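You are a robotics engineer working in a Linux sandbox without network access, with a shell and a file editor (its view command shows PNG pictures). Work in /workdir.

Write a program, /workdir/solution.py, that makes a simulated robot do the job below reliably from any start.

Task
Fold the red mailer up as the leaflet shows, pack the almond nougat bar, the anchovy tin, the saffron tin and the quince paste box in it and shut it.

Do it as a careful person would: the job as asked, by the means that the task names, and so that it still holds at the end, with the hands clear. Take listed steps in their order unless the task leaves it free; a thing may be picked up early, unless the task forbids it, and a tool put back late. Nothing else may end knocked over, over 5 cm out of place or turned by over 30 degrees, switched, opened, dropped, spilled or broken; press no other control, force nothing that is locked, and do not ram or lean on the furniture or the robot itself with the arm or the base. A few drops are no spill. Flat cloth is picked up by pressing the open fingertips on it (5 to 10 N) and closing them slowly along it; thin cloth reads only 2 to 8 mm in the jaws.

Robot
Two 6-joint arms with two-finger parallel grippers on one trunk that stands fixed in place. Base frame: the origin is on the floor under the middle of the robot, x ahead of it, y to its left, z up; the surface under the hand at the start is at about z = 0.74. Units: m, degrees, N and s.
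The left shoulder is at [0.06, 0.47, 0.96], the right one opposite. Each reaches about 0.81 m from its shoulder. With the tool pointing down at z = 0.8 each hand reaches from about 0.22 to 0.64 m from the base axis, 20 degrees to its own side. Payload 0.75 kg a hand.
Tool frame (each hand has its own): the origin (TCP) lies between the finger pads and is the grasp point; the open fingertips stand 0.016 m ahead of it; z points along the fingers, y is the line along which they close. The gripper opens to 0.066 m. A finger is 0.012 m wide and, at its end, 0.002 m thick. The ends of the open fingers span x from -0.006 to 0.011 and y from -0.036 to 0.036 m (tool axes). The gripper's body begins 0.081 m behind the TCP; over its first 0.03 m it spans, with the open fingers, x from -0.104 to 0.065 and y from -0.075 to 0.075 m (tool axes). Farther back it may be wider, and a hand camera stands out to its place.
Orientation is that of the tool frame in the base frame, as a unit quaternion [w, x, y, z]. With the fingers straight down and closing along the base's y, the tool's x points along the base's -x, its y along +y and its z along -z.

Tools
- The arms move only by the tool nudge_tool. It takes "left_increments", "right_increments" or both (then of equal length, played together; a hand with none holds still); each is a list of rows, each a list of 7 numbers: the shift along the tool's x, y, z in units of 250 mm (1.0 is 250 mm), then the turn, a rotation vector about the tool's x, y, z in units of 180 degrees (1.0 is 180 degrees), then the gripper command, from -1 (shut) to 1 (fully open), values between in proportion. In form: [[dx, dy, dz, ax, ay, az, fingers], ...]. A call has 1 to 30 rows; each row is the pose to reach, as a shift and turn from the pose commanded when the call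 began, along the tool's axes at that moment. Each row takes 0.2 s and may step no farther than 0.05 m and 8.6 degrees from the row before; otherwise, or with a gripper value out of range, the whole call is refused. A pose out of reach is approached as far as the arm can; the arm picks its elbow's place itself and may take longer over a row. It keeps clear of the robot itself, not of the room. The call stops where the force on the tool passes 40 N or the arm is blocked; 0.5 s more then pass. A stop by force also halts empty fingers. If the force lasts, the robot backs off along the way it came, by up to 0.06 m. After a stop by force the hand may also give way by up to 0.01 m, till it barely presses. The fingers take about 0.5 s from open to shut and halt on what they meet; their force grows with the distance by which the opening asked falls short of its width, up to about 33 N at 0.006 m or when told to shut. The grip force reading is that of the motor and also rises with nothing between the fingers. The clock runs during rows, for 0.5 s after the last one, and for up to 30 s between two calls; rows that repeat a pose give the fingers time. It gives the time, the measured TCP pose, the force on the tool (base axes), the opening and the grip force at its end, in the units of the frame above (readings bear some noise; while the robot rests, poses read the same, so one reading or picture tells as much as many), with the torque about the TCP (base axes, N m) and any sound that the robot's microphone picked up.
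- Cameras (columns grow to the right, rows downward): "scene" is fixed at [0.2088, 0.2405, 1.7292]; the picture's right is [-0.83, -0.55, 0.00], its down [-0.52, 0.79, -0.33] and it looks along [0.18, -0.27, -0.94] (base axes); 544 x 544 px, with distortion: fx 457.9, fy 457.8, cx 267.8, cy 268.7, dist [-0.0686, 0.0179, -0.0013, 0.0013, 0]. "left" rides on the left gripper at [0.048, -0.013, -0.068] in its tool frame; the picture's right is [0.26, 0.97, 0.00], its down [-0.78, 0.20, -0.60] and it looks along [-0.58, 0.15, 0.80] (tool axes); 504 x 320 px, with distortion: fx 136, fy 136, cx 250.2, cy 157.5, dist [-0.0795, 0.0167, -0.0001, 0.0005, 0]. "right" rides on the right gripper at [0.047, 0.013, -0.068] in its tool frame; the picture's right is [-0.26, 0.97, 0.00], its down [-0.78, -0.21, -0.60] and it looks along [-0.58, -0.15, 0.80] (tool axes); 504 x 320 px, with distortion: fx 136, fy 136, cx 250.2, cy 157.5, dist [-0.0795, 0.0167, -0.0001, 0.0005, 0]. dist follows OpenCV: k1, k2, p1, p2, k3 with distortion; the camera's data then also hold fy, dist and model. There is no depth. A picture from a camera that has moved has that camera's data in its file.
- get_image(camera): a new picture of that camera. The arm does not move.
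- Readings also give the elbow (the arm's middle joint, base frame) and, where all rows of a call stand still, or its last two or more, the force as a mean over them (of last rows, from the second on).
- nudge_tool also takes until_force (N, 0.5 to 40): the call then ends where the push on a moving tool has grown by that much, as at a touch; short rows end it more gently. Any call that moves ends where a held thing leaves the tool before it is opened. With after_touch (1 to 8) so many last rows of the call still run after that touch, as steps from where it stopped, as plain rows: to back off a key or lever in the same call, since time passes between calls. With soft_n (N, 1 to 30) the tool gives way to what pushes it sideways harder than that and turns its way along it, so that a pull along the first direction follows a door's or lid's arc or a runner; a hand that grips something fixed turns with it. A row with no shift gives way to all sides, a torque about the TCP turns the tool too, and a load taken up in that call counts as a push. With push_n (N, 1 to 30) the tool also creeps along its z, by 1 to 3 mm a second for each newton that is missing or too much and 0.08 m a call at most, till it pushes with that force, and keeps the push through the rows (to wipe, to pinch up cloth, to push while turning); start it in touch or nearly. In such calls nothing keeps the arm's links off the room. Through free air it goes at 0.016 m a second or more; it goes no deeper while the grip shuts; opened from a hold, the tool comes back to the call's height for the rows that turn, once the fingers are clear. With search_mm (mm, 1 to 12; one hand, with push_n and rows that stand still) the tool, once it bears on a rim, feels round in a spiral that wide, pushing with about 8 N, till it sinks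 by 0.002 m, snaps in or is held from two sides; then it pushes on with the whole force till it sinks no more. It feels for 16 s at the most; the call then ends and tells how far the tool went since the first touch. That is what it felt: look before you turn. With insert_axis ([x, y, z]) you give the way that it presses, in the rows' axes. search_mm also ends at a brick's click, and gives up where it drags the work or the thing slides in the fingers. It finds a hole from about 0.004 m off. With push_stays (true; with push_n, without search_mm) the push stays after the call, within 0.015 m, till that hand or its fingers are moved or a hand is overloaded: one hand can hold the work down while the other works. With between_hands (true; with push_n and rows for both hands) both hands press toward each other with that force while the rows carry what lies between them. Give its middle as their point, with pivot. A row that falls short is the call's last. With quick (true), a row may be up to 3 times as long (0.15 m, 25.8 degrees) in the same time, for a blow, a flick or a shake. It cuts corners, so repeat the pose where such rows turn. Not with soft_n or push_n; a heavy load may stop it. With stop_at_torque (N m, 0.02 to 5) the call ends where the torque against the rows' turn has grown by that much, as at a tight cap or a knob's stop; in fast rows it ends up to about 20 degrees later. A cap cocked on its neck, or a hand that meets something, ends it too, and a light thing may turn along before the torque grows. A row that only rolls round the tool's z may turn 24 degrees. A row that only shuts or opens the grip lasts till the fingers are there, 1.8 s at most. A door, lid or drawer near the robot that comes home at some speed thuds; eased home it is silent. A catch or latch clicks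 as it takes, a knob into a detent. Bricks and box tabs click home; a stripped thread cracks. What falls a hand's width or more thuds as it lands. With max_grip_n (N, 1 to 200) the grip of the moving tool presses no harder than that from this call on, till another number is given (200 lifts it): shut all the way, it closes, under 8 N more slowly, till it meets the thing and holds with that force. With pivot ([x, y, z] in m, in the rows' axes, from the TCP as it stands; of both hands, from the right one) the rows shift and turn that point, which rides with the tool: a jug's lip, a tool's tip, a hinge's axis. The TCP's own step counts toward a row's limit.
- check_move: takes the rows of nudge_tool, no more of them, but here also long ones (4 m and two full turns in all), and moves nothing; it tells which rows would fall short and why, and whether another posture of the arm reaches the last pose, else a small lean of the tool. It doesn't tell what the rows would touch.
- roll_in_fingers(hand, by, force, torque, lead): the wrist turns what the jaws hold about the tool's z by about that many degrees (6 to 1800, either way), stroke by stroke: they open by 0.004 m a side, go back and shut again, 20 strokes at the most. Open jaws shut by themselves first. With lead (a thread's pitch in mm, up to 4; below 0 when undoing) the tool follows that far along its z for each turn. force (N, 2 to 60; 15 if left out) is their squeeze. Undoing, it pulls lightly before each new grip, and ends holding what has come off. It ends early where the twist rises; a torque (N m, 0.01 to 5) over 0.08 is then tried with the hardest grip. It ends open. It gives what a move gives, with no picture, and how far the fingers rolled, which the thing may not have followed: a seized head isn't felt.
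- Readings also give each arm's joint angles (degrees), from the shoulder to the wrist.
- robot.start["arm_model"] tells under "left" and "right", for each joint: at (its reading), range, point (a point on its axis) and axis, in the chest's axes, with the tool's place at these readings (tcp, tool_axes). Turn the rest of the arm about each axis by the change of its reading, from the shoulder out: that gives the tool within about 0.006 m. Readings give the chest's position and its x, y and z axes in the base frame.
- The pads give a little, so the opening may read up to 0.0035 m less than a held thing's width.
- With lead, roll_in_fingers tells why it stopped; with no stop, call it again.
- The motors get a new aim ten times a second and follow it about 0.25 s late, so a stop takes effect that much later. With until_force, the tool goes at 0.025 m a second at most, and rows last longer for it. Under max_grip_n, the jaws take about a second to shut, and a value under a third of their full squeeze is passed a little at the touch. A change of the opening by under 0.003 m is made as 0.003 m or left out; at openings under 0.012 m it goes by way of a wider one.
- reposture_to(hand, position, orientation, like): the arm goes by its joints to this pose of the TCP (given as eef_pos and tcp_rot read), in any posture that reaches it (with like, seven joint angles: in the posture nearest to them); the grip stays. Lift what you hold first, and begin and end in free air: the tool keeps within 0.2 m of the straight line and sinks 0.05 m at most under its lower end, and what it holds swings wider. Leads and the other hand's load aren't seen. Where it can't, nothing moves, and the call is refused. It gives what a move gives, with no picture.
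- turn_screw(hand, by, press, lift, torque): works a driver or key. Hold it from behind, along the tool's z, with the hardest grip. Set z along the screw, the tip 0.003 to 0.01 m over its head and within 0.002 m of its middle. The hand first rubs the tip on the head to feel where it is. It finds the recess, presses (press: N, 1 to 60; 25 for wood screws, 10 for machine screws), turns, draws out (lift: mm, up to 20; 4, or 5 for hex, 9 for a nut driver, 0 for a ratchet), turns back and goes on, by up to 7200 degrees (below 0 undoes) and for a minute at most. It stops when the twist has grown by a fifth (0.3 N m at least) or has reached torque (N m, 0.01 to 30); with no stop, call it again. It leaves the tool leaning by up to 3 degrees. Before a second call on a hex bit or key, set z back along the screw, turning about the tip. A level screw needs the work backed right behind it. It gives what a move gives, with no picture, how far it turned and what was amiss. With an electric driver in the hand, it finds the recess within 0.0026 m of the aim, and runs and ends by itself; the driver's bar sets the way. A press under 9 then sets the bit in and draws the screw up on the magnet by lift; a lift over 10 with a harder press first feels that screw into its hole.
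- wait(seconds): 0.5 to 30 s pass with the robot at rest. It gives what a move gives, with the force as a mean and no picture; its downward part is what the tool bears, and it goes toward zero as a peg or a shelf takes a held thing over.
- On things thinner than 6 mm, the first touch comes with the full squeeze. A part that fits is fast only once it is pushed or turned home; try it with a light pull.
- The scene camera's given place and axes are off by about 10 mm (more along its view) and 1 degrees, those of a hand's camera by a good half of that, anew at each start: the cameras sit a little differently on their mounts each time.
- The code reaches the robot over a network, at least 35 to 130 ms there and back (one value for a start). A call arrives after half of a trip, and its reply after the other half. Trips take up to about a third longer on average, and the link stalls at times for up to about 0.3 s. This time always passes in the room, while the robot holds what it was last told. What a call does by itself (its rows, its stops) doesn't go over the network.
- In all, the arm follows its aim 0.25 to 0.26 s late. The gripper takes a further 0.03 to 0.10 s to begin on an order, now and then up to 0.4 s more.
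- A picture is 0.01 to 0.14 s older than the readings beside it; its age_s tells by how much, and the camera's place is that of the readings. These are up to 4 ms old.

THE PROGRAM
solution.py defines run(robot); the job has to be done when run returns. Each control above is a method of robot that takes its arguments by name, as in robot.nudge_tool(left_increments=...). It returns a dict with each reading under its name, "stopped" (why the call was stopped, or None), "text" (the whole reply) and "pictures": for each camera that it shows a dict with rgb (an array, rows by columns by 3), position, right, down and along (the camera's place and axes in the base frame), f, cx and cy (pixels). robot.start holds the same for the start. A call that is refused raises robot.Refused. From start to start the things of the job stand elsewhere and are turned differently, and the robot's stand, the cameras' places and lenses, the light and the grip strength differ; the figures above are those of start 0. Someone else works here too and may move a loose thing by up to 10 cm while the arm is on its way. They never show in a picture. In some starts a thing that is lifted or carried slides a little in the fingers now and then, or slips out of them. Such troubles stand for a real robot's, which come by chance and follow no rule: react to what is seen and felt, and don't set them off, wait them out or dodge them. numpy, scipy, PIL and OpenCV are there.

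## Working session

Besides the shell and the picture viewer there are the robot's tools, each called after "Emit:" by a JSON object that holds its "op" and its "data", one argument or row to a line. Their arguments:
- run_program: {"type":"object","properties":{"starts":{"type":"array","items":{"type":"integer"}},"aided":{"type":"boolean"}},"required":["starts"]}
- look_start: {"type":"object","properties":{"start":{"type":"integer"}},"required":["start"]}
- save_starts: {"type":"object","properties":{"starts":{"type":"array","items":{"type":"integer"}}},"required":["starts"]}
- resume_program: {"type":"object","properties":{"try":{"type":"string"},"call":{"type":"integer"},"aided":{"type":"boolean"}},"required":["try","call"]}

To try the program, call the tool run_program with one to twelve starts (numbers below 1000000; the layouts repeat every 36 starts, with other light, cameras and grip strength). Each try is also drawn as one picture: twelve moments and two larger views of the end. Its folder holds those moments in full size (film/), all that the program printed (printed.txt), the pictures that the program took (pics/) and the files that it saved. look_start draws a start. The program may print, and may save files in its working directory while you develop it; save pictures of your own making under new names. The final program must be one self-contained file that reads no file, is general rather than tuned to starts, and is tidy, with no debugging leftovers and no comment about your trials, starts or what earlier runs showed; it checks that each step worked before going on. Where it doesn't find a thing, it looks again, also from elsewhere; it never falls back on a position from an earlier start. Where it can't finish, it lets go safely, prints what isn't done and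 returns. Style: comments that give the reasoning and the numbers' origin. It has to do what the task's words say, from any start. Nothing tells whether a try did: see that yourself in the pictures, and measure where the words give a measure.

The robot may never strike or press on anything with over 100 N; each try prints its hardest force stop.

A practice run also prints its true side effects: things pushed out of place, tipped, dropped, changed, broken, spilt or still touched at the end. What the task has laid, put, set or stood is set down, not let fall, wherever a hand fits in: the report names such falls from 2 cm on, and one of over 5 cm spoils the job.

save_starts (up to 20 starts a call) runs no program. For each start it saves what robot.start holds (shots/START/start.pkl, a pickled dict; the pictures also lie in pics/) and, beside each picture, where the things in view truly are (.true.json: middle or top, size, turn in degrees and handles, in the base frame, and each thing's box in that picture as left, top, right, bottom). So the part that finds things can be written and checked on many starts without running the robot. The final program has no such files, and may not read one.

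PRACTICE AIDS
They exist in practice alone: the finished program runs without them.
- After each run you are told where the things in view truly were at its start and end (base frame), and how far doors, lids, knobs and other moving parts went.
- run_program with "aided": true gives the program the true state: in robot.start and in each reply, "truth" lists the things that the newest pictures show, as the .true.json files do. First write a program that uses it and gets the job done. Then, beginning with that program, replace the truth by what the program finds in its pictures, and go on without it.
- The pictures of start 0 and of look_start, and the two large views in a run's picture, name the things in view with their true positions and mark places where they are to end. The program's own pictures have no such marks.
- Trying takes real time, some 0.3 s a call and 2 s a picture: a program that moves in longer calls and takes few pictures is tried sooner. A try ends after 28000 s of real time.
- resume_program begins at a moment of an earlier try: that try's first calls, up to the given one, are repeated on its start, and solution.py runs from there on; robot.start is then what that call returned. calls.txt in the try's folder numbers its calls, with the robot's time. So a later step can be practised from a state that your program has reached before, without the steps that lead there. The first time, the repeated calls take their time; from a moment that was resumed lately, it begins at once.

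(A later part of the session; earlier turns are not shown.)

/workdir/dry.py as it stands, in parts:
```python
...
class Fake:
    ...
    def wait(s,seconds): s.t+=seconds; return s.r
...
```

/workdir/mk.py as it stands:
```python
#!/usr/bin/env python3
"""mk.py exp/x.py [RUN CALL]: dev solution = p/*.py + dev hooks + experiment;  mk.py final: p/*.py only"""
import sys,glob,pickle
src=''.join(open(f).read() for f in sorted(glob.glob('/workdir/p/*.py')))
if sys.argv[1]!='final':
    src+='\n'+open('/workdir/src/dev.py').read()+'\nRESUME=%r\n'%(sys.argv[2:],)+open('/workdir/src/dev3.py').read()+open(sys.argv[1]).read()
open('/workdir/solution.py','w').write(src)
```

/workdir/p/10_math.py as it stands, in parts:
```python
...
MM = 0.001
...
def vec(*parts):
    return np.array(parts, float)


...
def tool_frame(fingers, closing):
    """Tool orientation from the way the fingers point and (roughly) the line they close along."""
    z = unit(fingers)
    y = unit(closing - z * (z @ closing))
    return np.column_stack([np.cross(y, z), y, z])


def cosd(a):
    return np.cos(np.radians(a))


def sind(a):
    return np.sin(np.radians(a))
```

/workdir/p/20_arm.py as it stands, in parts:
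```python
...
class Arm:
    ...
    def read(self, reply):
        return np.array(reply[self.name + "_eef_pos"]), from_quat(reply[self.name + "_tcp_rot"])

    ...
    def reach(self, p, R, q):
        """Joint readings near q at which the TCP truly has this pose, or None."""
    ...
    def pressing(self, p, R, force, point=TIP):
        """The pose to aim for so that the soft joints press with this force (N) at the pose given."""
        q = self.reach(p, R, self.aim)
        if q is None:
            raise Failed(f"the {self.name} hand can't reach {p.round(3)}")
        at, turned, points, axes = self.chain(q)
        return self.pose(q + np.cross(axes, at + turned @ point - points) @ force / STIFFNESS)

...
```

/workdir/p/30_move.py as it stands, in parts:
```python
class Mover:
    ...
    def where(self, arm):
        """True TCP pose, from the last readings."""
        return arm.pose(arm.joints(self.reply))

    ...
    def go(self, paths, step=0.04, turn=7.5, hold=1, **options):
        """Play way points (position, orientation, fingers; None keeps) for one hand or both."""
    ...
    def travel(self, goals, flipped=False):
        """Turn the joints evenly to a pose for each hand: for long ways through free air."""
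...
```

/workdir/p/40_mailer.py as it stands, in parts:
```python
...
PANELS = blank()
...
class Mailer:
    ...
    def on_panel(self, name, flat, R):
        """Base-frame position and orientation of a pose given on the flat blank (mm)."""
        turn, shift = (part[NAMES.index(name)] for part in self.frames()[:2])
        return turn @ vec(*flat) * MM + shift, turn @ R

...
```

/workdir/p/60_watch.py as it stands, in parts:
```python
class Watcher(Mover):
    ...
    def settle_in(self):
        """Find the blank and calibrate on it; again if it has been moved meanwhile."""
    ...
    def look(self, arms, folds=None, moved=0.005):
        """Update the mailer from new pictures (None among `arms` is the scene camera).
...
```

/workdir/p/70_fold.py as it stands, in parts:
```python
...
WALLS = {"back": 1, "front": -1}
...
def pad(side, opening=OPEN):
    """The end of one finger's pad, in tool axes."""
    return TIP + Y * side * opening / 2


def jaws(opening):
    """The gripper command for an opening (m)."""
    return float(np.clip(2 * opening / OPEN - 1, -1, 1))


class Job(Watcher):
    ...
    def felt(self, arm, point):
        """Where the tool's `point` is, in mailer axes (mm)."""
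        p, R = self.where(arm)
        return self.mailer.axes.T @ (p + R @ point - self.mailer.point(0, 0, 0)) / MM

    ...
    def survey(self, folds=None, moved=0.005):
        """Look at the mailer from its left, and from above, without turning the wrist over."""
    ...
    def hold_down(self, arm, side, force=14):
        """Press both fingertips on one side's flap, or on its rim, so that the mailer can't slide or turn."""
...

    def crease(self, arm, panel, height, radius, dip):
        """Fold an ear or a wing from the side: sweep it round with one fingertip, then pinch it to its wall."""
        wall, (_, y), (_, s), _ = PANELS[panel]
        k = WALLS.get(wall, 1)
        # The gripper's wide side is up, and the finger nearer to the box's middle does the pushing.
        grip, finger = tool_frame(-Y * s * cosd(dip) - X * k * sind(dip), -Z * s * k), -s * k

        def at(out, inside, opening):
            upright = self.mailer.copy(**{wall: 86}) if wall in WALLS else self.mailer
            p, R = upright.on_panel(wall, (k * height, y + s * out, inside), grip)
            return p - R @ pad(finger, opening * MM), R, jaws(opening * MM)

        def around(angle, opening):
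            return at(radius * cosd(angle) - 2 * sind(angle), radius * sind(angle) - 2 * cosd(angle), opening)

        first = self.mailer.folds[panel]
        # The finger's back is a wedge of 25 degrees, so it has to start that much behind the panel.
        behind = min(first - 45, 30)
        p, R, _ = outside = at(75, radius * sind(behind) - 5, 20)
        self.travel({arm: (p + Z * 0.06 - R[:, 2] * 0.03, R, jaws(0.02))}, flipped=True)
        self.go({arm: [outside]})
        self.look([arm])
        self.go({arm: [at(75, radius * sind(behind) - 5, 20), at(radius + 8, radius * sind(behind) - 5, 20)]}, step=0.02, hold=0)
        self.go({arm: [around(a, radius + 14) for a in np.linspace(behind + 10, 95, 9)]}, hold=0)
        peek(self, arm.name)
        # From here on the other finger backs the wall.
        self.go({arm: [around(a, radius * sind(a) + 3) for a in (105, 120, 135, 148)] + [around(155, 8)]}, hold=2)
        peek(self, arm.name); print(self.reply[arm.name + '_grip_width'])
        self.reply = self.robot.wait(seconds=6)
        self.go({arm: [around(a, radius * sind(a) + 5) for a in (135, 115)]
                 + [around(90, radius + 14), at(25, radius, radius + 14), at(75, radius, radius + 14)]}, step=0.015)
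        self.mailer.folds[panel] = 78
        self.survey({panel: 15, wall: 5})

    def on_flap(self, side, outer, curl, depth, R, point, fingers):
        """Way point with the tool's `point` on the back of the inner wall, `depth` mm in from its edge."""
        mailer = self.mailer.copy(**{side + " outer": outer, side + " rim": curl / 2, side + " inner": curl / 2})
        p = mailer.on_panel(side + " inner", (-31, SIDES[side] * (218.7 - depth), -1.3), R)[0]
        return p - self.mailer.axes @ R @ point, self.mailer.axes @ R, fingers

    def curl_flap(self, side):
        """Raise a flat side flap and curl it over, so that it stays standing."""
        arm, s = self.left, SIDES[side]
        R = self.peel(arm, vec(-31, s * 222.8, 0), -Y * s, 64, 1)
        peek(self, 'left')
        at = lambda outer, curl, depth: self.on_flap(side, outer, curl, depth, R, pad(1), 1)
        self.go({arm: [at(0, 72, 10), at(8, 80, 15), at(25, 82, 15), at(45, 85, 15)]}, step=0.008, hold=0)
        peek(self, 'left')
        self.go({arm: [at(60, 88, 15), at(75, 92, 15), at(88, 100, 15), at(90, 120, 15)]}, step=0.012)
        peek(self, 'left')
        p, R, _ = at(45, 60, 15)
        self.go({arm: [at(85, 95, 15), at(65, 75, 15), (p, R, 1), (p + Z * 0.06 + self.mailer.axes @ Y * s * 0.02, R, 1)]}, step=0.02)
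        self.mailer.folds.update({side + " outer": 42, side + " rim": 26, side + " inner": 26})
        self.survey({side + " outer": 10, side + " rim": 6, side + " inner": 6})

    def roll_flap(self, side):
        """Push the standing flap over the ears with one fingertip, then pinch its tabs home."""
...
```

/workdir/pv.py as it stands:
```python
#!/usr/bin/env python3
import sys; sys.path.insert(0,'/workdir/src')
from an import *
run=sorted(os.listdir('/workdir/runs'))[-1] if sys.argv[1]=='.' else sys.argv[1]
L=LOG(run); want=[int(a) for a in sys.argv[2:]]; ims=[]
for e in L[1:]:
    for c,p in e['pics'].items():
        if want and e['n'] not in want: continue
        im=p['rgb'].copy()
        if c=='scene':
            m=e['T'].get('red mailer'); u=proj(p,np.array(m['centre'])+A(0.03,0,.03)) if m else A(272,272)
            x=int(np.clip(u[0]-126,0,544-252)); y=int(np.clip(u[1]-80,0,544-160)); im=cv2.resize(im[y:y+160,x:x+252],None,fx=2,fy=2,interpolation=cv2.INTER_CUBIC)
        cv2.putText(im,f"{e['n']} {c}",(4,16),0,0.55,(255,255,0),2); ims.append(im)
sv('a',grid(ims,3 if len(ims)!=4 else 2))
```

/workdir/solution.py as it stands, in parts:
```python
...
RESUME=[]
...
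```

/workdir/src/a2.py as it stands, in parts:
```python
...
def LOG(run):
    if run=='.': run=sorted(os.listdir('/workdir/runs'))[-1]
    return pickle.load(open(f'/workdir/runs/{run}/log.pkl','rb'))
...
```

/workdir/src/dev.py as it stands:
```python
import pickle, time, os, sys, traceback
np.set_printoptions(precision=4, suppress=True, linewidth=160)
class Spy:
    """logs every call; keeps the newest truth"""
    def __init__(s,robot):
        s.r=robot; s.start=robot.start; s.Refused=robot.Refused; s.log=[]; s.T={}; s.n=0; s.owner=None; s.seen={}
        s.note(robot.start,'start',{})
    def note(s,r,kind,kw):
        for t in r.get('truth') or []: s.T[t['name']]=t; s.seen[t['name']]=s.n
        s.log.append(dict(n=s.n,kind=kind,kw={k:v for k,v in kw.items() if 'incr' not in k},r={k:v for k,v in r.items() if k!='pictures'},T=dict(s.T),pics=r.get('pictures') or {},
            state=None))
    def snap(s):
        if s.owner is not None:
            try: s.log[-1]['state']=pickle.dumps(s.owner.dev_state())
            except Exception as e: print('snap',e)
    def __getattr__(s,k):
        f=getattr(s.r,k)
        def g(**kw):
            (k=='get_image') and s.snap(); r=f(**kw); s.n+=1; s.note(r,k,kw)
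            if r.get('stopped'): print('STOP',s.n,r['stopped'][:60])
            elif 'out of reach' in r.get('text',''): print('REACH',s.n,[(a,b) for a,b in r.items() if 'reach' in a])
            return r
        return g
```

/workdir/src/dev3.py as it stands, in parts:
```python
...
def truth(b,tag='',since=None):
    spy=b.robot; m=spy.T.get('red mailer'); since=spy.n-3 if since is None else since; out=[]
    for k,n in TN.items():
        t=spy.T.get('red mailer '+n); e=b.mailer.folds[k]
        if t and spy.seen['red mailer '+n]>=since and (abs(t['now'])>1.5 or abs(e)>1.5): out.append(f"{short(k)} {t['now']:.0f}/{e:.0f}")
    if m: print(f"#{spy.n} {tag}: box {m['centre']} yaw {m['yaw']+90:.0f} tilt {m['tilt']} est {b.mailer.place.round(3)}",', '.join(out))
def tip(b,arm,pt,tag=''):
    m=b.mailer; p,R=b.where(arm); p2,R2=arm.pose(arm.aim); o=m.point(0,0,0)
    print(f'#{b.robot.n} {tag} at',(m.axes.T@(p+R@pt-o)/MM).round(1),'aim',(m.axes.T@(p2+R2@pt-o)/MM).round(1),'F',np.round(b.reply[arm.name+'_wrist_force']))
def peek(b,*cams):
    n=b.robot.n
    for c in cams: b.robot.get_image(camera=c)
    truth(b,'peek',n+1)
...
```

View /workdir/v/a.png

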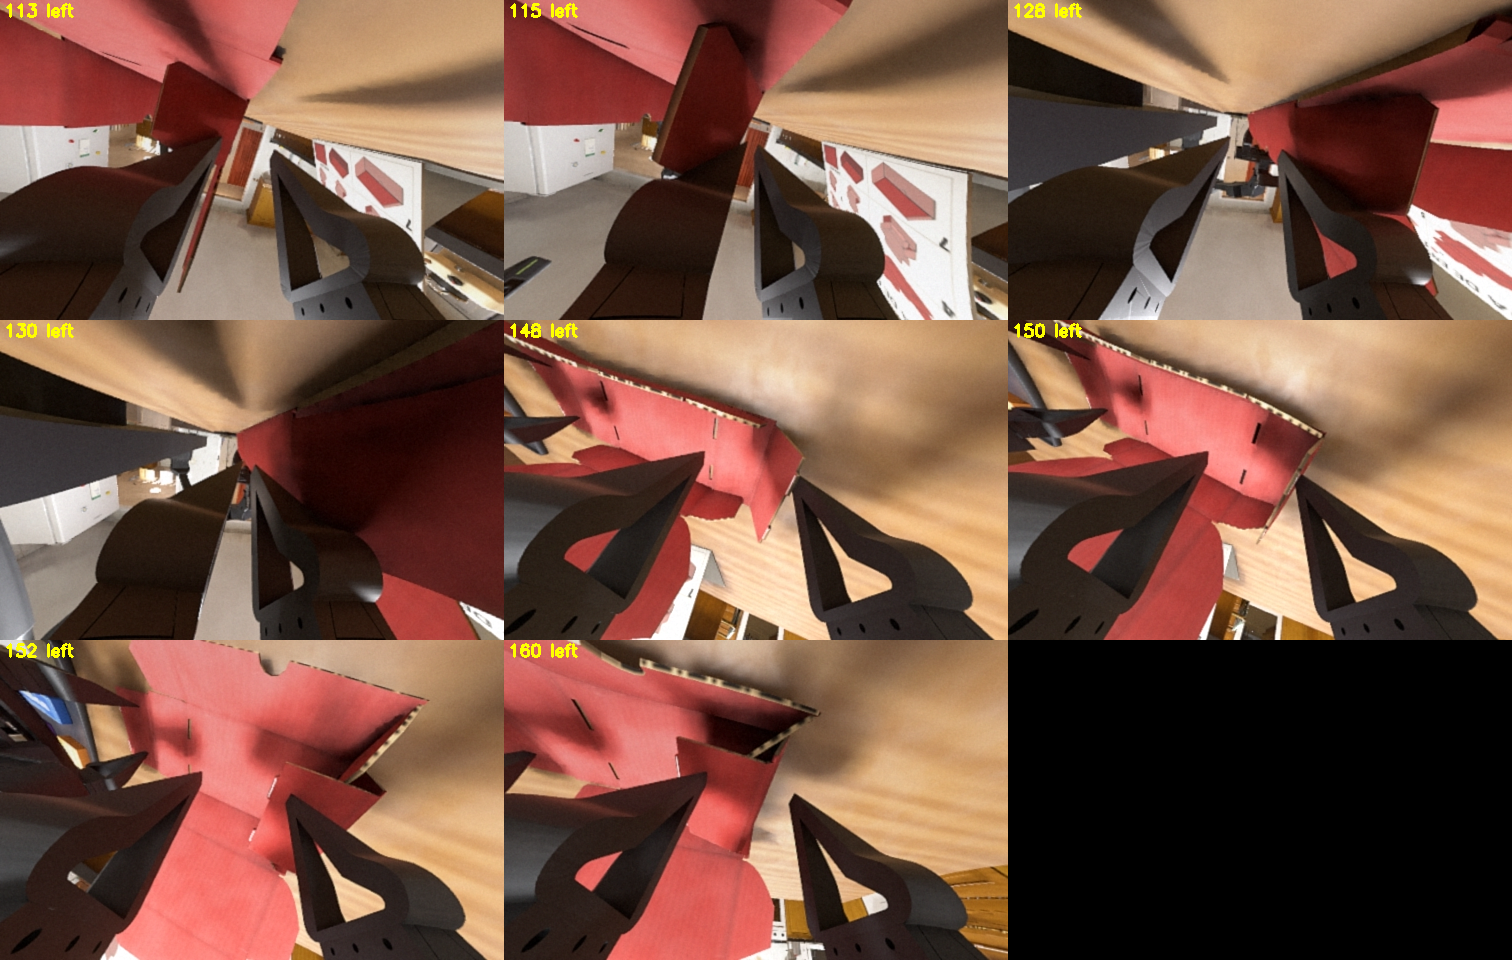

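```bash
cd /workdir
python3 - <<'E'
s=open('p/70_fold.py').read()
a=s.index('    def crease(self'); b=s.index('    def on_flap')
new='''    def crease(self, arm, panel, height, radius, dip):
        """Fold an ear or a wing from the side: sweep it round with one fingertip, then pinch it to its wall.

        The fingertip starts low and far from the crease, or it would push the wall over instead."""
        wall, (_, y), (_, s), _ = PANELS[panel]
        k = WALLS.get(wall, 1)
        # The gripper's wide side is up, and the finger nearer to the box's middle does the pushing.
        grip, finger = tool_frame(-Y * s * cosd(dip) - X * k * sind(dip), -Z * s * k), -s * k

        def at(out, inside, opening, force=np.zeros(3)):
            p, R = self.mailer.on_panel(wall, (k * height, y + s * out, inside), grip)
            point = pad(finger, opening * MM)
            return *arm.pressing(p - R @ point, R, R @ grip.T @ force, point), jaws(opening * MM)

        def around(angle, gap, force=0.0):
            r = np.interp(angle, (80, 140), (radius, 24))
            out, inside = r * cosd(angle) + 2 * sind(angle), r * sind(angle) - 2 * cosd(angle)
            return at(out, inside, max(inside, radius * (angle < 91)) + gap, force * vec(0, -s * sind(angle), max(0, cosd(angle))))

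        # The finger's back is a wedge of 25 degrees, so it has to start that much behind the panel.
        behind = min(self.mailer.folds[panel] - 35, 30)
        outside = lambda: at(75, radius * sind(behind) - 3, 20)
        p, R, _ = outside()
        self.travel({arm: (p + Z * 0.06 - R[:, 2] * 0.03, R, jaws(0.02))}, flipped=True)
        self.go({arm: [outside()]})
        self.look([arm])
        self.go({arm: [outside(), at(radius + 4, radius * sind(behind) - 3, 20)]}, step=0.02, hold=0)
        self.go({arm: [around(a, 12, 2.5 * np.clip(a / 60, 0, 1)) for a in np.linspace(behind + 10, 55, 6)]}, hold=0)
        peek(self, arm.name); tip(self, arm, pad(finger, self.reply[arm.name + '_grip_width']))
        self.go({arm: [around(a, 12, 2.5) for a in (65, 78, 90)]}, hold=0)
        peek(self, arm.name); tip(self, arm, pad(finger, self.reply[arm.name + '_grip_width']))
        # From here on the other finger backs the wall.
        self.go({arm: [around(a, 4, 3) for a in (100, 110, 120, 130, 140)] + [around(150, -4)]}, hold=2)
        peek(self, arm.name); tip(self, arm, pad(finger, self.reply[arm.name + '_grip_width'])); print(self.reply[arm.name + '_grip_width'])
        self.reply = self.robot.wait(seconds=10)
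        self.go({arm: [around(a, 6) for a in (135, 115, 95)] + [at(25, radius - 4, radius + 6), at(75, radius - 4, radius + 6)]}, step=0.015)
        self.mailer.folds[panel] = 80
        self.survey({panel: 15, wall: 5})

'''
open('p/70_fold.py','w').write(s[:a]+new+s[b:])
E
cat > exp/h1.py <<'E'
def main(b):
    L,Rr=b.left,b.right
    if not RESUME: b.settle_in(); b.mailer.place[:]=(.416,.17,-2); b.mailer.folds.update(front=86,back=84)
    b.hold_down(Rr,'right')
    b.crease(L,'left back ear',59+21,42,32); truth(b)
    b.crease(L,'left front ear',59+21,42,32); truth(b)
E
python3 mk.py exp/h1.py && python3 dry.py -g 0; python3 mk.py exp/h1.py 027_start0 103
```

```text
  ['crease:940'] *left [-9, 43, 84, -123, -81, 58] 
  ['crease:944'] left [1, 45, 98, -114, -68, 46] f-/LBE:-4
  ['crease:946'] left [5, 45, 99, -111, -66, 46] d405/LW:-15
  ['crease:949'] left [6, 45, 98, -109, -64, 47] f+/back:0 f+/lid:0 f+/LBE:0 f+/LW:-2 rail/LW:0 d405/LW:-20
0.009732050807568874
  ['crease:952'] left [-7, 46, 98, -119, -71, 43] d405/LW:-23
  ['crease:944'] left [0, 36, 128, -99, -60, 13] f+/LFE:-6
  ['crease:949'] left [7, 36, 127, -92, -57, 15] f-/front:-7 f-/LFE:-12
0.009732050807568874
  ['crease:952'] left [-10, 36, 125, -109, -63, 15] f-/front:-1 f-/LFE:-1
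real 3
start 0 sim time 81
```

```bash
cd /workdir && python3 - <<'E'
s=open('p/70_fold.py').read()
a=s.index('    def crease(self'); b=s.index('    def on_flap')
new='''    def crease(self, arm, panel, heights, dips, radius=42):
        """Fold an ear or a wing from the side: sweep it round with one fingertip, then pinch it to its wall.

        The fingertip starts low and far from the crease, or it would push the wall over instead."""
        wall, (_, y), (_, s), _ = PANELS[panel]
        k = WALLS.get(wall, 1)
        finger = -s * k     # with the gripper's wide side up, this one is nearer to the box's middle

        def at(out, inside, opening, force=np.zeros(3)):
            height, dip = (np.interp(-out, (-20, 10), ends) for ends in (heights, dips))
            grip = tool_frame(-Y * s * cosd(dip) - X * k * sind(dip), -Z * s * k)
            p, R = self.mailer.on_panel(wall, (k * height, y + s * out, inside), grip)
            point = pad(finger, opening * MM)
            return *arm.pressing(p - R @ point, R, R @ grip.T @ force, point), jaws(opening * MM)

        def around(angle, gap, force=0.0):
            r = np.interp(angle, (80, 140), (radius, 24))
            out, inside = r * cosd(angle) + 2 * sind(angle), r * sind(angle) - 2 * cosd(angle)
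            return at(out, inside, max(inside, radius * (angle < 91)) + gap, force * vec(0, -s * sind(angle), max(0, cosd(angle))))

'''
c=s.index("        # The finger's back is a wedge")
open('p/70_fold.py','w').write(s[:a]+new+s[c:])
E
cat > exp/h1.py <<'E'
def main(b):
    L,Rr=b.left,b.right
    if not RESUME: b.settle_in(); b.mailer.place[:]=(.416,.17,-2); b.mailer.folds.update(front=86,back=84)
    b.hold_down(Rr,'right')
    b.crease(L,'left back ear',(59+28,59+39),(27,20)); truth(b)
    b.crease(L,'left front ear',(59+22,59+28),(32,28)); truth(b)
E
python3 mk.py exp/h1.py && python3 dry.py -g 0; python3 mk.py exp/h1.py 027_start0 103
```

```text
  ['crease:941'] *left [-10, 44, 84, -120, -84, 55] 
  ['crease:945'] left [0, 46, 98, -111, -72, 43] f-/LBE:-4
  ['crease:950'] left [3, 48, 98, -101, -74, 40] f+/back:-2 f+/lid:-2 f+/LBE:-1 f+/LW:-2 d405/LW:0
0.009732050807568874
  ['crease:945'] left [0, 35, 128, -99, -60, 14] f+/LFE:-6
  ['crease:950'] left [6, 37, 127, -92, -62, 13] f-/front:-5 f-/LFE:-12
0.009732050807568874
  ['crease:953'] left [-10, 36, 125, -109, -63, 16] f-/front:-1 f-/LFE:-5
real 3
start 0 sim time 81
```

Emit:
{"op": "resume_program", "data": {
  "try": "027_start0",
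  "call": 103,
  "aided": true
}}

```text
start 0: the program ran to its end; ended at 267 s after 3 calls; force stops 0; side effects: parcel right inner is still touched; picture: runs/028_start0/film.png
truly, at the start (base frame, m): red mailer middle [0.35, 0.148, 0.741], turned -80.0 degrees; almond nougat bar middle [0.328, -0.225, 0.752], turned 67.0 degrees; red mailer inside top [0.354, 0.149, 0.743], turned -80.0 degrees; anchovy tin middle [0.4, -0.255, 0.752], turned 67.0 degrees; saffron tin middle [0.476, -0.333, 0.752], turned 157.0 degrees; quince paste box middle [0.508, -0.255, 0.752], turned 157.0 degrees; red mailer right outer wall middle [0.372, 0.023, 0.741], turned to -0.0 degrees (shut 90.0, open 0.0); red mailer right front ear middle [0.286, 0.014, 0.741], turned to -0.0 degrees (shut 90.0, open 0.0); red mailer right wall top middle [0.378, -0.009, 0.741], turned to 0.0 degrees (shut 90.0, open 0.0); red mailer front wall middle [0.264, 0.133, 0.741], turned to 0.0 degrees (shut 90.0, open 0.0); red mailer right back ear middle [0.457, 0.044, 0.741], turned to 0.0 degrees (shut 90.0, open 0.0); red mailer right inner wall middle [0.384, -0.04, 0.741], turned to 0.0 degrees (shut 90.0, open 0.0); red mailer back wall middle [0.437, 0.164, 0.741], turned to -0.0 degrees (shut 90.0, open 0.0); black treats tray middle [0.418, -0.263, 0.746], turned 67.0 degrees; red mailer left outer wall middle [0.328, 0.274, 0.741], turned to -0.0 degrees (shut 90.0, open 0.0); red mailer right lid wing middle [0.542, 0.072, 0.741], turned to 0.0 degrees (shut 90.0, open 0.0)
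truly, at the end (base frame, m): red mailer middle [0.409, 0.172, 0.742], turned -92.0 degrees; almond nougat bar middle [0.328, -0.225, 0.752], turned 67.0 degrees; red mailer inside top [0.413, 0.172, 0.743], turned -92.0 degrees; anchovy tin middle [0.4, -0.255, 0.752], turned 67.0 degrees; saffron tin middle [0.476, -0.333, 0.752], turned 157.0 degrees; quince paste box middle [0.508, -0.255, 0.752], turned 157.0 degrees; red mailer right inner wall middle [0.403, -0.019, 0.741], turned to 0.1 degrees (shut 90.0, open 0.0); red mailer right wall top middle [0.404, 0.012, 0.741], turned to -0.1 degrees (shut 90.0, open 0.0); red mailer right outer wall middle [0.405, 0.045, 0.742], turned to -0.0 degrees (shut 90.0, open 0.0); red mailer right front ear middle [0.341, 0.054, 0.769], turned to -8.5 degrees (shut 90.0, open 0.0); red mailer right back ear middle [0.473, 0.049, 0.768], turned to -12.1 degrees (shut 90.0, open 0.0); red mailer left front ear middle [0.355, 0.295, 0.769], turned to 4.0 degrees (shut 90.0, open 0.0); red mailer left inner wall middle [0.416, 0.364, 0.743], turned to 0.0 degrees (shut 90.0, open 0.0); red mailer left lid wing middle [0.487, 0.278, 0.857], turned to 0.0 degrees (shut 90.0, open 0.0); red mailer right lid wing middle [0.479, 0.061, 0.857], turned to 0.1 degrees (shut 90.0, open 0.0); red mailer left wall top middle [0.415, 0.332, 0.742], turned to 0.8 degrees (shut 90.0, open 0.0)
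truly, parts that move: red mailer right outer wall turns from 90 (shut) to 0 (open) degrees: -0 at the start, -0.4 to 1.3 on the way, -0 at the end; red mailer right front ear turns from 90 (shut) to 0 (open) degrees: -0 at the start, -8.5 to 1.2 on the way, -8.5 at the end; red mailer right wall top turns from 90 (shut) to 0 (open) degrees: 0 at the start, -0.2 to 0 on the way, -0.1 at the end; red mailer front wall turns from 90 (shut) to 0 (open) degrees: 0 at the start, -0.3 to 145 on the way, 86.6 at the end; red mailer right back ear turns from 90 (shut) to 0 (open) degrees: 0 at the start, -12.1 to 0.3 on the way, -12.1 at the end; red mailer right inner wall turns from 90 (shut) to 0 (open) degrees: 0 at the start, 0 to 0.3 on the way, 0.1 at the end; red mailer back wall turns from 90 (shut) to 0 (open) degrees: -0 at the start, -0 to 146.8 on the way, 82.8 at the end; red mailer left outer wall turns from 90 (shut) to 0 (open) degrees: -0 at the start, -0 to 2.2 on the way, 0.6 at the end
FAIL [('main', 1080), ('crease', 940), ('<lambda>', 939), ('at', 930), ('pressing', 167)] Failed("the left hand can't reach [0.521 0.35  0.774]")
real 29
```

```bash
cd /workdir && python3 - <<'E'
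s=open('p/20_arm.py').read()
s=s.replace('''at the pose given."""
        q = self.reach(p, R, self.aim)''','''at the pose given."""
        if not np.any(force):
            return p, R
        q = self.reach(p, R, self.aim)''')
open('p/20_arm.py','w').write(s)
E
python3 mk.py exp/h1.py 027_start0 103; grep -n "np.any(force)" solution.py
```

```text
165:        if not np.any(force):
```

Emit:
{"op": "resume_program", "data": {
  "try": "027_start0",
  "call": 103,
  "aided": true
}}

```text
start 0: the program ran to its end; ended at 346 s after 37 calls; force stops 0; side effects: parcel right inner is still touched; picture: runs/029_start0/film.png
truly, at the start (base frame, m): red mailer middle [0.35, 0.148, 0.741], turned -80.0 degrees; almond nougat bar middle [0.328, -0.225, 0.752], turned 67.0 degrees; red mailer inside top [0.354, 0.149, 0.743], turned -80.0 degrees; anchovy tin middle [0.4, -0.255, 0.752], turned 67.0 degrees; saffron tin middle [0.476, -0.333, 0.752], turned 157.0 degrees; quince paste box middle [0.508, -0.255, 0.752], turned 157.0 degrees; red mailer right outer wall middle [0.372, 0.023, 0.741], turned to -0.0 degrees (shut 90.0, open 0.0); red mailer right front ear middle [0.286, 0.014, 0.741], turned to -0.0 degrees (shut 90.0, open 0.0); red mailer right wall top middle [0.378, -0.009, 0.741], turned to 0.0 degrees (shut 90.0, open 0.0); red mailer front wall middle [0.264, 0.133, 0.741], turned to 0.0 degrees (shut 90.0, open 0.0); red mailer right back ear middle [0.457, 0.044, 0.741], turned to 0.0 degrees (shut 90.0, open 0.0); red mailer right inner wall middle [0.384, -0.04, 0.741], turned to 0.0 degrees (shut 90.0, open 0.0); red mailer back wall middle [0.437, 0.164, 0.741], turned to -0.0 degrees (shut 90.0, open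 0.0); black treats tray middle [0.418, -0.263, 0.746], turned 67.0 degrees; red mailer left outer wall middle [0.328, 0.274, 0.741], turned to -0.0 degrees (shut 90.0, open 0.0); red mailer right lid wing middle [0.542, 0.072, 0.741], turned to 0.0 degrees (shut 90.0, open 0.0)
truly, at the end (base frame, m): red mailer middle [0.412, 0.172, 0.742], turned -93.0 degrees; almond nougat bar middle [0.328, -0.225, 0.752], turned 67.0 degrees; red mailer inside top [0.416, 0.172, 0.743], turned -93.0 degrees; anchovy tin middle [0.4, -0.255, 0.752], turned 67.0 degrees; saffron tin middle [0.476, -0.333, 0.752], turned 157.0 degrees; quince paste box middle [0.508, -0.255, 0.752], turned 157.0 degrees; red mailer right inner wall middle [0.403, -0.02, 0.741], turned to 0.2 degrees (shut 90.0, open 0.0); red mailer right wall top middle [0.405, 0.012, 0.741], turned to -0.1 degrees (shut 90.0, open 0.0); red mailer right outer wall middle [0.406, 0.044, 0.742], turned to -0.0 degrees (shut 90.0, open 0.0); red mailer right front ear middle [0.34, 0.054, 0.769], turned to -8.4 degrees (shut 90.0, open 0.0); red mailer right back ear middle [0.475, 0.048, 0.768], turned to -12.1 degrees (shut 90.0, open 0.0); red mailer left lid wing middle [0.493, 0.277, 0.857], turned to 0.0 degrees (shut 90.0, open 0.0); red mailer left inner wall middle [0.421, 0.363, 0.742], turned to -0.0 degrees (shut 90.0, open 0.0); red mailer right lid wing middle [0.483, 0.06, 0.857], turned to 0.1 degrees (shut 90.0, open 0.0); red mailer left wall top middle [0.419, 0.332, 0.742], turned to 0.8 degrees (shut 90.0, open 0.0); red mailer left front ear middle [0.379, 0.264, 0.772], turned to 100.3 degrees (shut 90.0, open 0.0)
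truly, parts that move: red mailer right outer wall turns from 90 (shut) to 0 (open) degrees: -0 at the start, -0 to -0 on the way, -0 at the end; red mailer right front ear turns from 90 (shut) to 0 (open) degrees: -0 at the start, -8.5 to -0 on the way, -8.4 at the end; red mailer right wall top turns from 90 (shut) to 0 (open) degrees: 0 at the start, -0.3 to 0 on the way, -0.1 at the end; red mailer front wall turns from 90 (shut) to 0 (open) degrees: 0 at the start, 0 to 87.5 on the way, 87.5 at the end; red mailer right back ear turns from 90 (shut) to 0 (open) degrees: 0 at the start, -12.1 to 0 on the way, -12.1 at the end; red mailer right inner wall turns from 90 (shut) to 0 (open) degrees: 0 at the start, 0 to 0.3 on the way, 0.2 at the end; red mailer back wall turns from 90 (shut) to 0 (open) degrees: -0 at the start, -0 to 89.6 on the way, 86.5 at the end; red mailer left outer wall turns from 90 (shut) to 0 (open) degrees: -0 at the start, -0 to 0.6 on the way, 0.3 at the end
#113 peek: box [0.409, 0.172, 0.742] yaw -2 tilt 0 est [ 0.418  0.171 -2.398] LBE 67/5, RFE -8/-10, RBE -12/-12
#113  at [ 22.5 114.5  32. ] aim [ 21.1 112.4  31.2] F [ 9.  3. -8.]
#115 peek: box [0.409, 0.172, 0.742] yaw -2 tilt 0 est [ 0.418  0.171 -2.398] back 84/88, LBE 100/5, RFE -8/-10, RBE -12/-12
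#115  at [17.4 90.6 37.8] aim [17.  88.6 38.5] F [-6.  1.  5.]
#117 peek: box [0.407, 0.172, 0.742] yaw -1 tilt 0 est [ 0.418  0.171 -2.398] back 90/88, LBE 172/5, RFE -8/-10, RBE -12/-12
#117  at [49.1 75.5 40.7] aim [48.9 75.1 40.7] F [ 5. -2. -7.]
0.0057
#123 : box [0.407, 0.172, 0.742] yaw -1 tilt 0 est [ 0.414  0.17  -1.815] LFE 4/3, RFE -8/-11, RBE -12/-12
#130 peek: box [0.407, 0.172, 0.742] yaw -1 tilt 0 est [ 0.417  0.163 -1.426] LFE 71/3, LBE 93/93, RFE -8/-12, RBE -12/-12
#130  at [-29.  118.6  29.7] aim [-29.2 117.   29.5] F [-6.  2.  5.]
#132 peek: box [0.407, 0.172, 0.742] yaw -1 tilt 0 est [ 0.417  0.163 -1.426] front 82/82, LFE 109/3, LBE 93/93, RFE -8/-12, RBE -12/-12
#132  at [-26.9  92.1  33.9] aim [-27.9  90.   33.4] F [1. 2. 2.]
#134 peek: box [0.411, 0.172, 0.742] yaw -3 tilt 0 est [ 0.417  0.163 -1.426] front 86/82, LFE 167/3, LBE 93/93, RFE -8/-12, RBE -12/-12
#134  at [-50.4  76.7  29.7] aim [-49.2  75.1  30.9] F [-8.  2.  5.]
0.0096
#140 : box [0.412, 0.172, 0.742] yaw -3 tilt 0 est [ 0.418  0.17  -2.945] LFE 100/79, RFE -8/-15, RBE -12/-11
real 498
```

```bash
cd /workdir && tail -8 runs/029_start0/calls.txt | cut -c1-150
cat > exp/h2.py <<'E'
def main(b):
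    L,Rr=b.left,b.right
    b.mailer.folds['left front ear']=100
    b.curl_flap('left'); truth(b)
    b.roll_flap('left'); truth(b)
E
python3 - <<'E'
s=open('p/70_fold.py').read()
s=s.replace("""        self.go({arm: [at(60, 88, 15), at(75, 92, 15), at(88, 100, 15), at(90, 120, 15)]}, step=0.012)
        peek(self, 'left')
""","""        self.go({arm: [at(60, 88, 15), at(75, 92, 15), at(88, 100, 15)]}, step=0.012)
        peek(self, 'left'); tip(self, arm, pad(1))
        self.go({arm: [at(90, 120, 15)]}, step=0.012)
        peek(self, 'left'); tip(self, arm, pad(1))
""")
open('p/70_fold.py','w').write(s)
E
python3 mk.py exp/h2.py 029_start0 140
```

```text
133 324.1 s nudge_tool
134 324.2 s get_image
135 334.8 s wait
136 337.4 s nudge_tool
137 344.0 s nudge_tool
138 345.6 s nudge_tool
139 345.7 s get_image
140 345.8 s get_image
```

Emit:
{"op": "resume_program", "data": {
  "try": "029_start0",
  "call": 140,
  "aided": true
}}

```text
start 0: the program ran to its end; ended at 397 s after 32 calls; force stops 0; side effects: parcel right inner is still touched; picture: runs/030_start0/film.png
truly, at the start (base frame, m): red mailer middle [0.35, 0.148, 0.741], turned -80.0 degrees; almond nougat bar middle [0.328, -0.225, 0.752], turned 67.0 degrees; red mailer inside top [0.354, 0.149, 0.743], turned -80.0 degrees; anchovy tin middle [0.4, -0.255, 0.752], turned 67.0 degrees; saffron tin middle [0.476, -0.333, 0.752], turned 157.0 degrees; quince paste box middle [0.508, -0.255, 0.752], turned 157.0 degrees; red mailer right outer wall middle [0.372, 0.023, 0.741], turned to -0.0 degrees (shut 90.0, open 0.0); red mailer right front ear middle [0.286, 0.014, 0.741], turned to -0.0 degrees (shut 90.0, open 0.0); red mailer right wall top middle [0.378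, -0.009, 0.741], turned to 0.0 degrees (shut 90.0, open 0.0); red mailer front wall middle [0.264, 0.133, 0.741], turned to 0.0 degrees (shut 90.0, open 0.0); red mailer right back ear middle [0.457, 0.044, 0.741], turned to 0.0 degrees (shut 90.0, open 0.0); red mailer right inner wall middle [0.384, -0.04, 0.741], turned to 0.0 degrees (shut 90.0, open 0.0); red mailer back wall middle [0.437, 0.164, 0.741], turned to -0.0 degrees (shut 90.0, open 0.0); black treats tray middle [0.418, -0.263, 0.746], turned 67.0 degrees; red mailer left outer wall middle [0.328, 0.274, 0.741], turned to -0.0 degrees (shut 90.0, open 0.0); red mailer right lid wing middle [0.542, 0.072, 0.741], turned to 0.0 degrees (shut 90.0, open 0.0)
truly, at the end (base frame, m): red mailer middle [0.411, 0.171, 0.742], turned -92.0 degrees; almond nougat bar middle [0.328, -0.225, 0.752], turned 67.0 degrees; red mailer inside top [0.415, 0.171, 0.743], turned -92.0 degrees; anchovy tin middle [0.4, -0.255, 0.752], turned 67.0 degrees; saffron tin middle [0.476, -0.333, 0.752], turned 157.0 degrees; quince paste box middle [0.508, -0.255, 0.752], turned 157.0 degrees; red mailer right inner wall middle [0.403, -0.02, 0.741], turned to 0.4 degrees (shut 90.0, open 0.0); red mailer right wall top middle [0.404, 0.011, 0.741], turned to -0.1 degrees (shut 90.0, open 0.0); red mailer right outer wall middle [0.406, 0.044, 0.742], turned to -0.3 degrees (shut 90.0, open 0.0); red mailer right front ear middle [0.34, 0.053, 0.769], turned to -8.4 degrees (shut 90.0, open 0.0); red mailer right back ear middle [0.474, 0.048, 0.769], turned to -12.1 degrees (shut 90.0, open 0.0); red mailer left inner wall middle [0.415, 0.282, 0.808], turned to 57.9 degrees (shut 90.0, open 0.0); red mailer left wall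 top middle [0.416, 0.306, 0.79], turned to 39.6 degrees (shut 90.0, open 0.0); red mailer right lid wing middle [0.481, 0.06, 0.857], turned to 0.1 degrees (shut 90.0, open 0.0); red mailer left front ear middle [0.379, 0.268, 0.772], turned to 88.1 degrees (shut 90.0, open 0.0); red mailer left outer wall middle [0.416, 0.288, 0.764], turned to 50.4 degrees (shut 90.0, open 0.0)
truly, parts that move: red mailer right outer wall turns from 90 (shut) to 0 (open) degrees: -0 at the start, -0.4 to 0.3 on the way, -0.3 at the end; red mailer right front ear turns from 90 (shut) to 0 (open) degrees: -0 at the start, -8.5 to -0 on the way, -8.4 at the end; red mailer right wall top turns from 90 (shut) to 0 (open) degrees: 0 at the start, -0.3 to 0 on the way, -0.1 at the end; red mailer front wall turns from 90 (shut) to 0 (open) degrees: 0 at the start, 0 to 87.5 on the way, 82.6 at the end; red mailer right back ear turns from 90 (shut) to 0 (open) degrees: 0 at the start, -12.1 to 0 on the way, -12.1 at the end; red mailer right inner wall turns from 90 (shut) to 0 (open) degrees: 0 at the start, 0 to 0.4 on the way, 0.4 at the end; red mailer back wall turns from 90 (shut) to 0 (open) degrees: -0 at the start, -0 to 89.6 on the way, 86.5 at the end; red mailer left outer wall turns from 90 (shut) to 0 (open) degrees: -0 at the start, -0 to 93.7 on the way, 50.4 at the end
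#150 pushed table 1.0 at [-36.2 220.7   1.1] aim [-39.3 210.3   1.1] F [2. 6. 3.]
#152 peek: box [0.411, 0.171, 0.742] yaw -2 tilt 0 est [ 0.419  0.172 -3.019] LFE 100/97, LBE 93/92, LO 15/0, LR 24/0, LI 13/0, RFE -8/-15, RBE -12/-12
#154 peek: box [0.411, 0.171, 0.742] yaw -2 tilt 0 est [ 0.419  0.172 -3.019] LFE 100/97, LBE 93/92, LO 71/0, LR 16/0, LI 5/0, RFE -8/-15, RBE -12/-12
#156 peek: box [0.411, 0.171, 0.742] yaw -2 tilt 0 est [ 0.419  0.172 -3.019] front 82/78, LFE 124/97, LO 93/0, LR 76/0, LI 13/0, RFE -8/-15, RBE -12/-12
#156  at [-27.   60.1  62.4] aim [-31.   54.9  59.4] F [-8.  9.  9.]
#158 peek: box [0.411, 0.171, 0.741] yaw -2 tilt 0 est [ 0.419  0.172 -3.019] front 83/78, LFE 126/97, LO 94/0, LR 66/0, LI 32/0, RFE -8/-15, RBE -12/-12
#158  at [-25.7  59.6  59.3] aim [-31.   56.6  43.4] F [-6.  9. 32.]
#162 : box [0.411, 0.171, 0.742] yaw -2 tilt 0 est [ 0.418  0.171 -2.812] LFE 100/99, LO 49/49, LR 38/28, LI 13/27, RFE -8/-14, RBE -12/-13
#166 peek: box [0.411, 0.171, 0.742] yaw -2 tilt 0 est [ 0.418  0.171 -2.812] LFE 97/99, LBE 96/91, LO 91/49, LR 74/28, LI 56/27, RFE -8/-14, RBE -12/-13
#168 peek: box [0.411, 0.171, 0.741] yaw -2 tilt 0 est [ 0.418  0.171 -2.812] LFE 90/99, LBE 90/91, LO 90/49, LR 69/28, LI 111/27, RFE -8/-14, RBE -12/-13
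0.0081 right_gripper_force: 0.0
right_joint angles: [53.4, 57.5, 0.0, 54.9, 0.2, 64.0, -35.9]
right_elbow: [0.2299, -0.2412, 1.0711]
left joints allow a turn about the tool's z of: [210.0, -140.0]
chest position: [-0.0006, 0.0001, 0.96]
chest axes: [[1.0, 0.0, 0.0007], [0.0, 1.0, 0.0], [-0.0007, 0.0, 1.0]]
#172 : box [0.411, 0.171, 0.742] yaw -2 tilt 0 est [ 0.419  0.169 -2.806] LFE 88/99, LO 50/49, LR 40/82, LI 58/84, RFE -8/-14, RBE -12/-13
real 324
```

```bash
cd /workdir && python3 pv.py 030_start0 152 154 156 158 161 166 168 171 172
```

```text
(no output)
```

View /workdir/v/a.png

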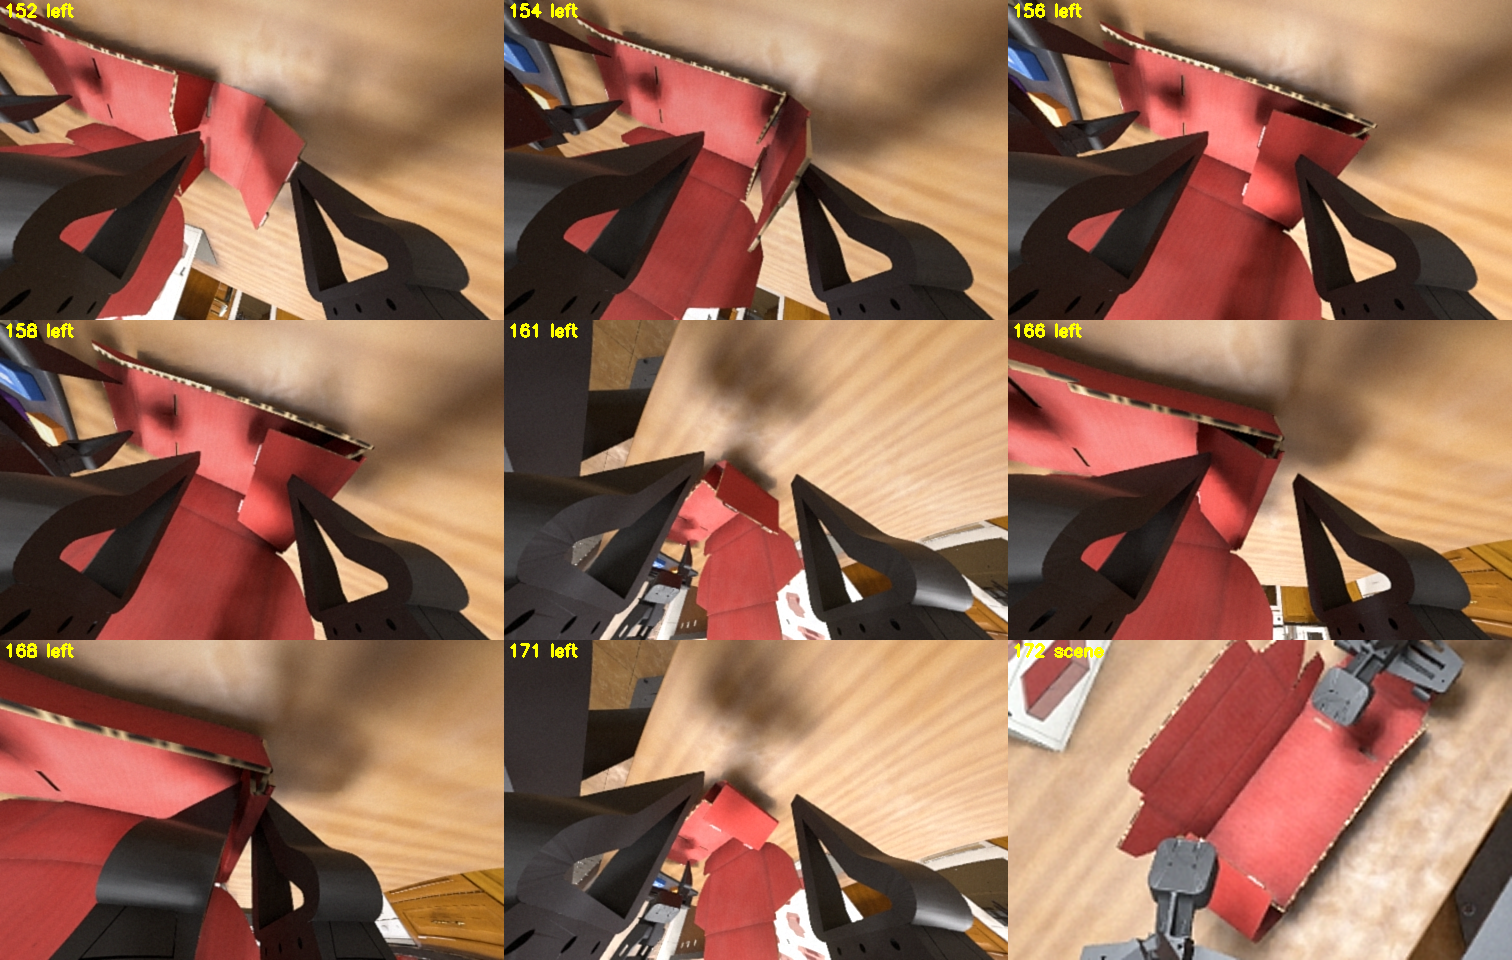

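```bash
cd /workdir && python3 - <<'E'
exec(open('src/a2.py').read())
L=LOG('030_start0')
for e in L:
    if e['n'] in range(163,171) and 'left_eef_pos' in e['r']:
        r=e['r']; print(e['n'],e['kind'],r['time'],r['left_grip_width'],r['left_gripper_force'],r['left_wrist_force'],[ (k,v) for k,v in r.items() if 'sound' in k or 'hear' in k])
print([e for e in L if e['n']==167][0]['r']['text'][:900])
print(list([e for e in L if e['n']==167][0]['r']))
T=[e for e in L if e['n']==168][0]['T']
for k,t in T.items():
    if 'left' in k or k=='red mailer' or 'inside' in k or 'front wall' in k: print({a:b for a,b in t.items() if a not in('box',)})
E
grep -rl "click" runs/*/printed.txt | head
```

```text
163 nudge_tool 384.2 0.066 0.1 [0.2, -1.1, -5.1] []
164 nudge_tool 385.2 0.066 0.0 [1.2, 0.4, 4.0] []
165 nudge_tool 388.6 0.0618 0.1 [1.1, -2.6, 5.7] []
167 nudge_tool 390.9 0.0081 32.8 [-6.3, 5.6, 21.3] []
169 nudge_tool 393.8 0.066 0.2 [-0.4, -1.4, -5.0] []
170 nudge_tool 396.7 0.066 0.1 [7.0, -3.8, -2.3] []
time: 390.9
left_eef_pos: [0.3879, 0.2743, 0.7805]
left_tcp_rot: [0.027, -0.005, 1.0, 0.004]
left_wrist_force: [-6.3, 5.6, 21.3]
left_mean force: [-7.28, 6.29, 20.19]
left_wrist_torque: [0.36, 0.14, 0.1]
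left_grip_width: 0.0081
left_gripper_force: 32.8
left_joint angles: [31.9, 24.5, 0.0, 115.0, -3.3, 38.1, 34.9]
left_elbow: [0.212, 0.3762, 1.2082]
right_eef_pos: [0.4019, -0.0078, 0.7575]
right_tcp_rot: [0.032, -0.702, 0.711, 0.007]
right_wrist_force: [-0.4, -0.1, 19.3]
right_mean force: [-0.08, 0.04, 17.91]
right_wrist_torque: [-0.15, -0.42, -0.05]
right_grip_width: 0.066
right_gripper_force: 0.0
right_joint angles: [53.4, 57.5, 0.0, 54.9, 0.2, 64.0, -35.9]
right_elbow: [0.2299, -0.2412, 1.0711]
left joints allow a turn about the tool's z of: [210.0, -140.0]
chest position: [-0.0006, 0.0001, 0.96]
chest axes: [[1.0, 0.0, 0.0007], [0.0, 1.0, 0.0], [-0.0007, 0.0, 1.0]]
['stopped', 'text', 'time', 'left_eef_pos', 'left_tcp_rot', 'left_wrist_force', 'left_mean force', 'left_wrist_torque', 'left_grip_width', 'left_gripper_force', 'left_joint angles', 'left_elbow', 'right_eef_pos', 'right_tcp_rot', 'right_wrist_force', 'right_mean force', 'right_wrist_torque', 'right_grip_width', 'right_gripper_force', 'right_joint angles', 'right_elbow', "left joints allow a turn about the tool's z of", 'chest position', 'chest axes', 'truth']
{'name': 'red mailer', 'centre': [0.411, 0.171, 0.741], 'size': [0.196, 0.118, 0.003], 'yaw': -92.0, 'tilt': 0, 'foot_top_z': [0.74, 0.743]}
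{'name': 'red mailer inside', 'top': [0.415, 0.171, 0.743], 'size': [0.152, 0.091], 'yaw': -92.0}
{'name': 'red mailer front wall', 'centre': [0.348, 0.174, 0.77], 'moves': 'turns', 'axis': [0.04, 1.0, 0.0], 'pivot': [0.352, 0.174, 0.741], 'now': 82.6, 'shut_open': [90.0, 0.0]}
{'name': 'red mailer left outer wall', 'centre': [0.415, 0.269, 0.771], 'moves': 'turns', 'axis': [1.0, -0.04, 0.0], 'pivot': [0.415, 0.269, 0.741], 'now': 90.4, 'shut_open': [90.0, 0.0]}
{'name': 'red mailer left front ear', 'centre': [0.378, 0.267, 0.772], 'handles': [[0.4, 0.266, 0.771]], 'moves': 'turns', 'axis': [0.12, 0.0, -0.99], 'pivot': [0.352, 0.268, 0.771], 'now': 89.9, 'shut_open': [90.0, 0.0]}
{'name': 'red mailer left back ear', 'centre': [0.451, 0.264, 0.772], 'handles': [[0.43, 0.265, 0.771]], 'moves': 'turns', 'axis': [0.12, 0.0, 0.99], 'pivot': [0.477, 0.263, 0.771], 'now': 89.9, 'shut_open': [90.0, 0.0]}
{'name': 'red mailer left wall top', 'centre': [0.415, 0.266, 0.801], 'moves': 'turns', 'axis': [1.0, -0.04, 0.0], 'pivot': [0.415, 0.269, 0.8], 'now': 69.1, 'shut_open': [90.0, 0.0]}
{'name': 'red mailer left inner wall', 'centre': [0.415, 0.263, 0.773], 'handles': [[0.415, 0.263, 0.753]], 'moves': 'turns', 'axis': [1.0, -0.04, 0.0], 'pivot': [0.415, 0.262, 0.802], 'now': 110.9, 'shut_open': [90.0, 0.0]}
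{'name': 'red mailer left lid wing', 'centre': [0.493, 0.277, 0.857], 'handles': [[0.496, 0.296, 0.869]], 'moves': 'turns', 'axis': [0.18, -0.01, 0.98], 'pivot': [0.492, 0.255, 0.854], 'now': 0.0, 'shut_open': [90.0, 0.0]}
```

```bash
cd /workdir && python3 - <<'E'
s=open('src/dev.py').read()
s=s.replace("""            return r
        return g""","""            odd={a:b for a,b in r.items() if not a.startswith(('left','right','chest')) and a not in('stopped','text','time','truth','pictures')}
            if odd and k!='get_image': print('NOTE',s.n,str(odd)[:200])
            return r
        return g""")
open('src/dev.py','w').write(s)
E
cat > exp/h3.py <<'E'
def main(b):
    L,Rr=b.left,b.right
    R=tool_frame(-Z+X*.1,Y)
    at=lambda y,z,op:b.at((-31,y,z),R,pad(-1,op*MM),jaws(op*MM))
    def see(t): peek(b,'left'); tip(b,L,pad(-1,b.reply['left_grip_width']),f"{t} w {b.reply['left_grip_width']} g {b.reply['left_gripper_force']}")
    tip(b,L,pad(-1,.008),'begin')
    y=b.felt(L,pad(-1,.008))[1]
    b.go({L:[at(y-2,24,17)]},hold=3); see('open')
    b.go({L:[at(y-2,36,17)]},step=.005,hold=1); see('up')
    b.go({L:[at(y-1,30,13),at(y-1,20,13)]},step=.004,hold=1); see('down light')
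    b.go({L:[at(y-3.5,18,0)]},hold=6,max_grip_n=8); see('8N')
    b.go({L:[at(y-3.5,6,0)]},step=.003,hold=1); see('slide')
    p,Rn=b.where(L)
    b.go({L:[(p,Rn,-1)]},hold=6,max_grip_n=200); see('hard')
    b.go({L:[(p,Rn,-.5),(p,Rn,0)]},hold=2); see('let go')
E
python3 mk.py exp/h3.py 030_start0 167
```

```text
(no output)
```

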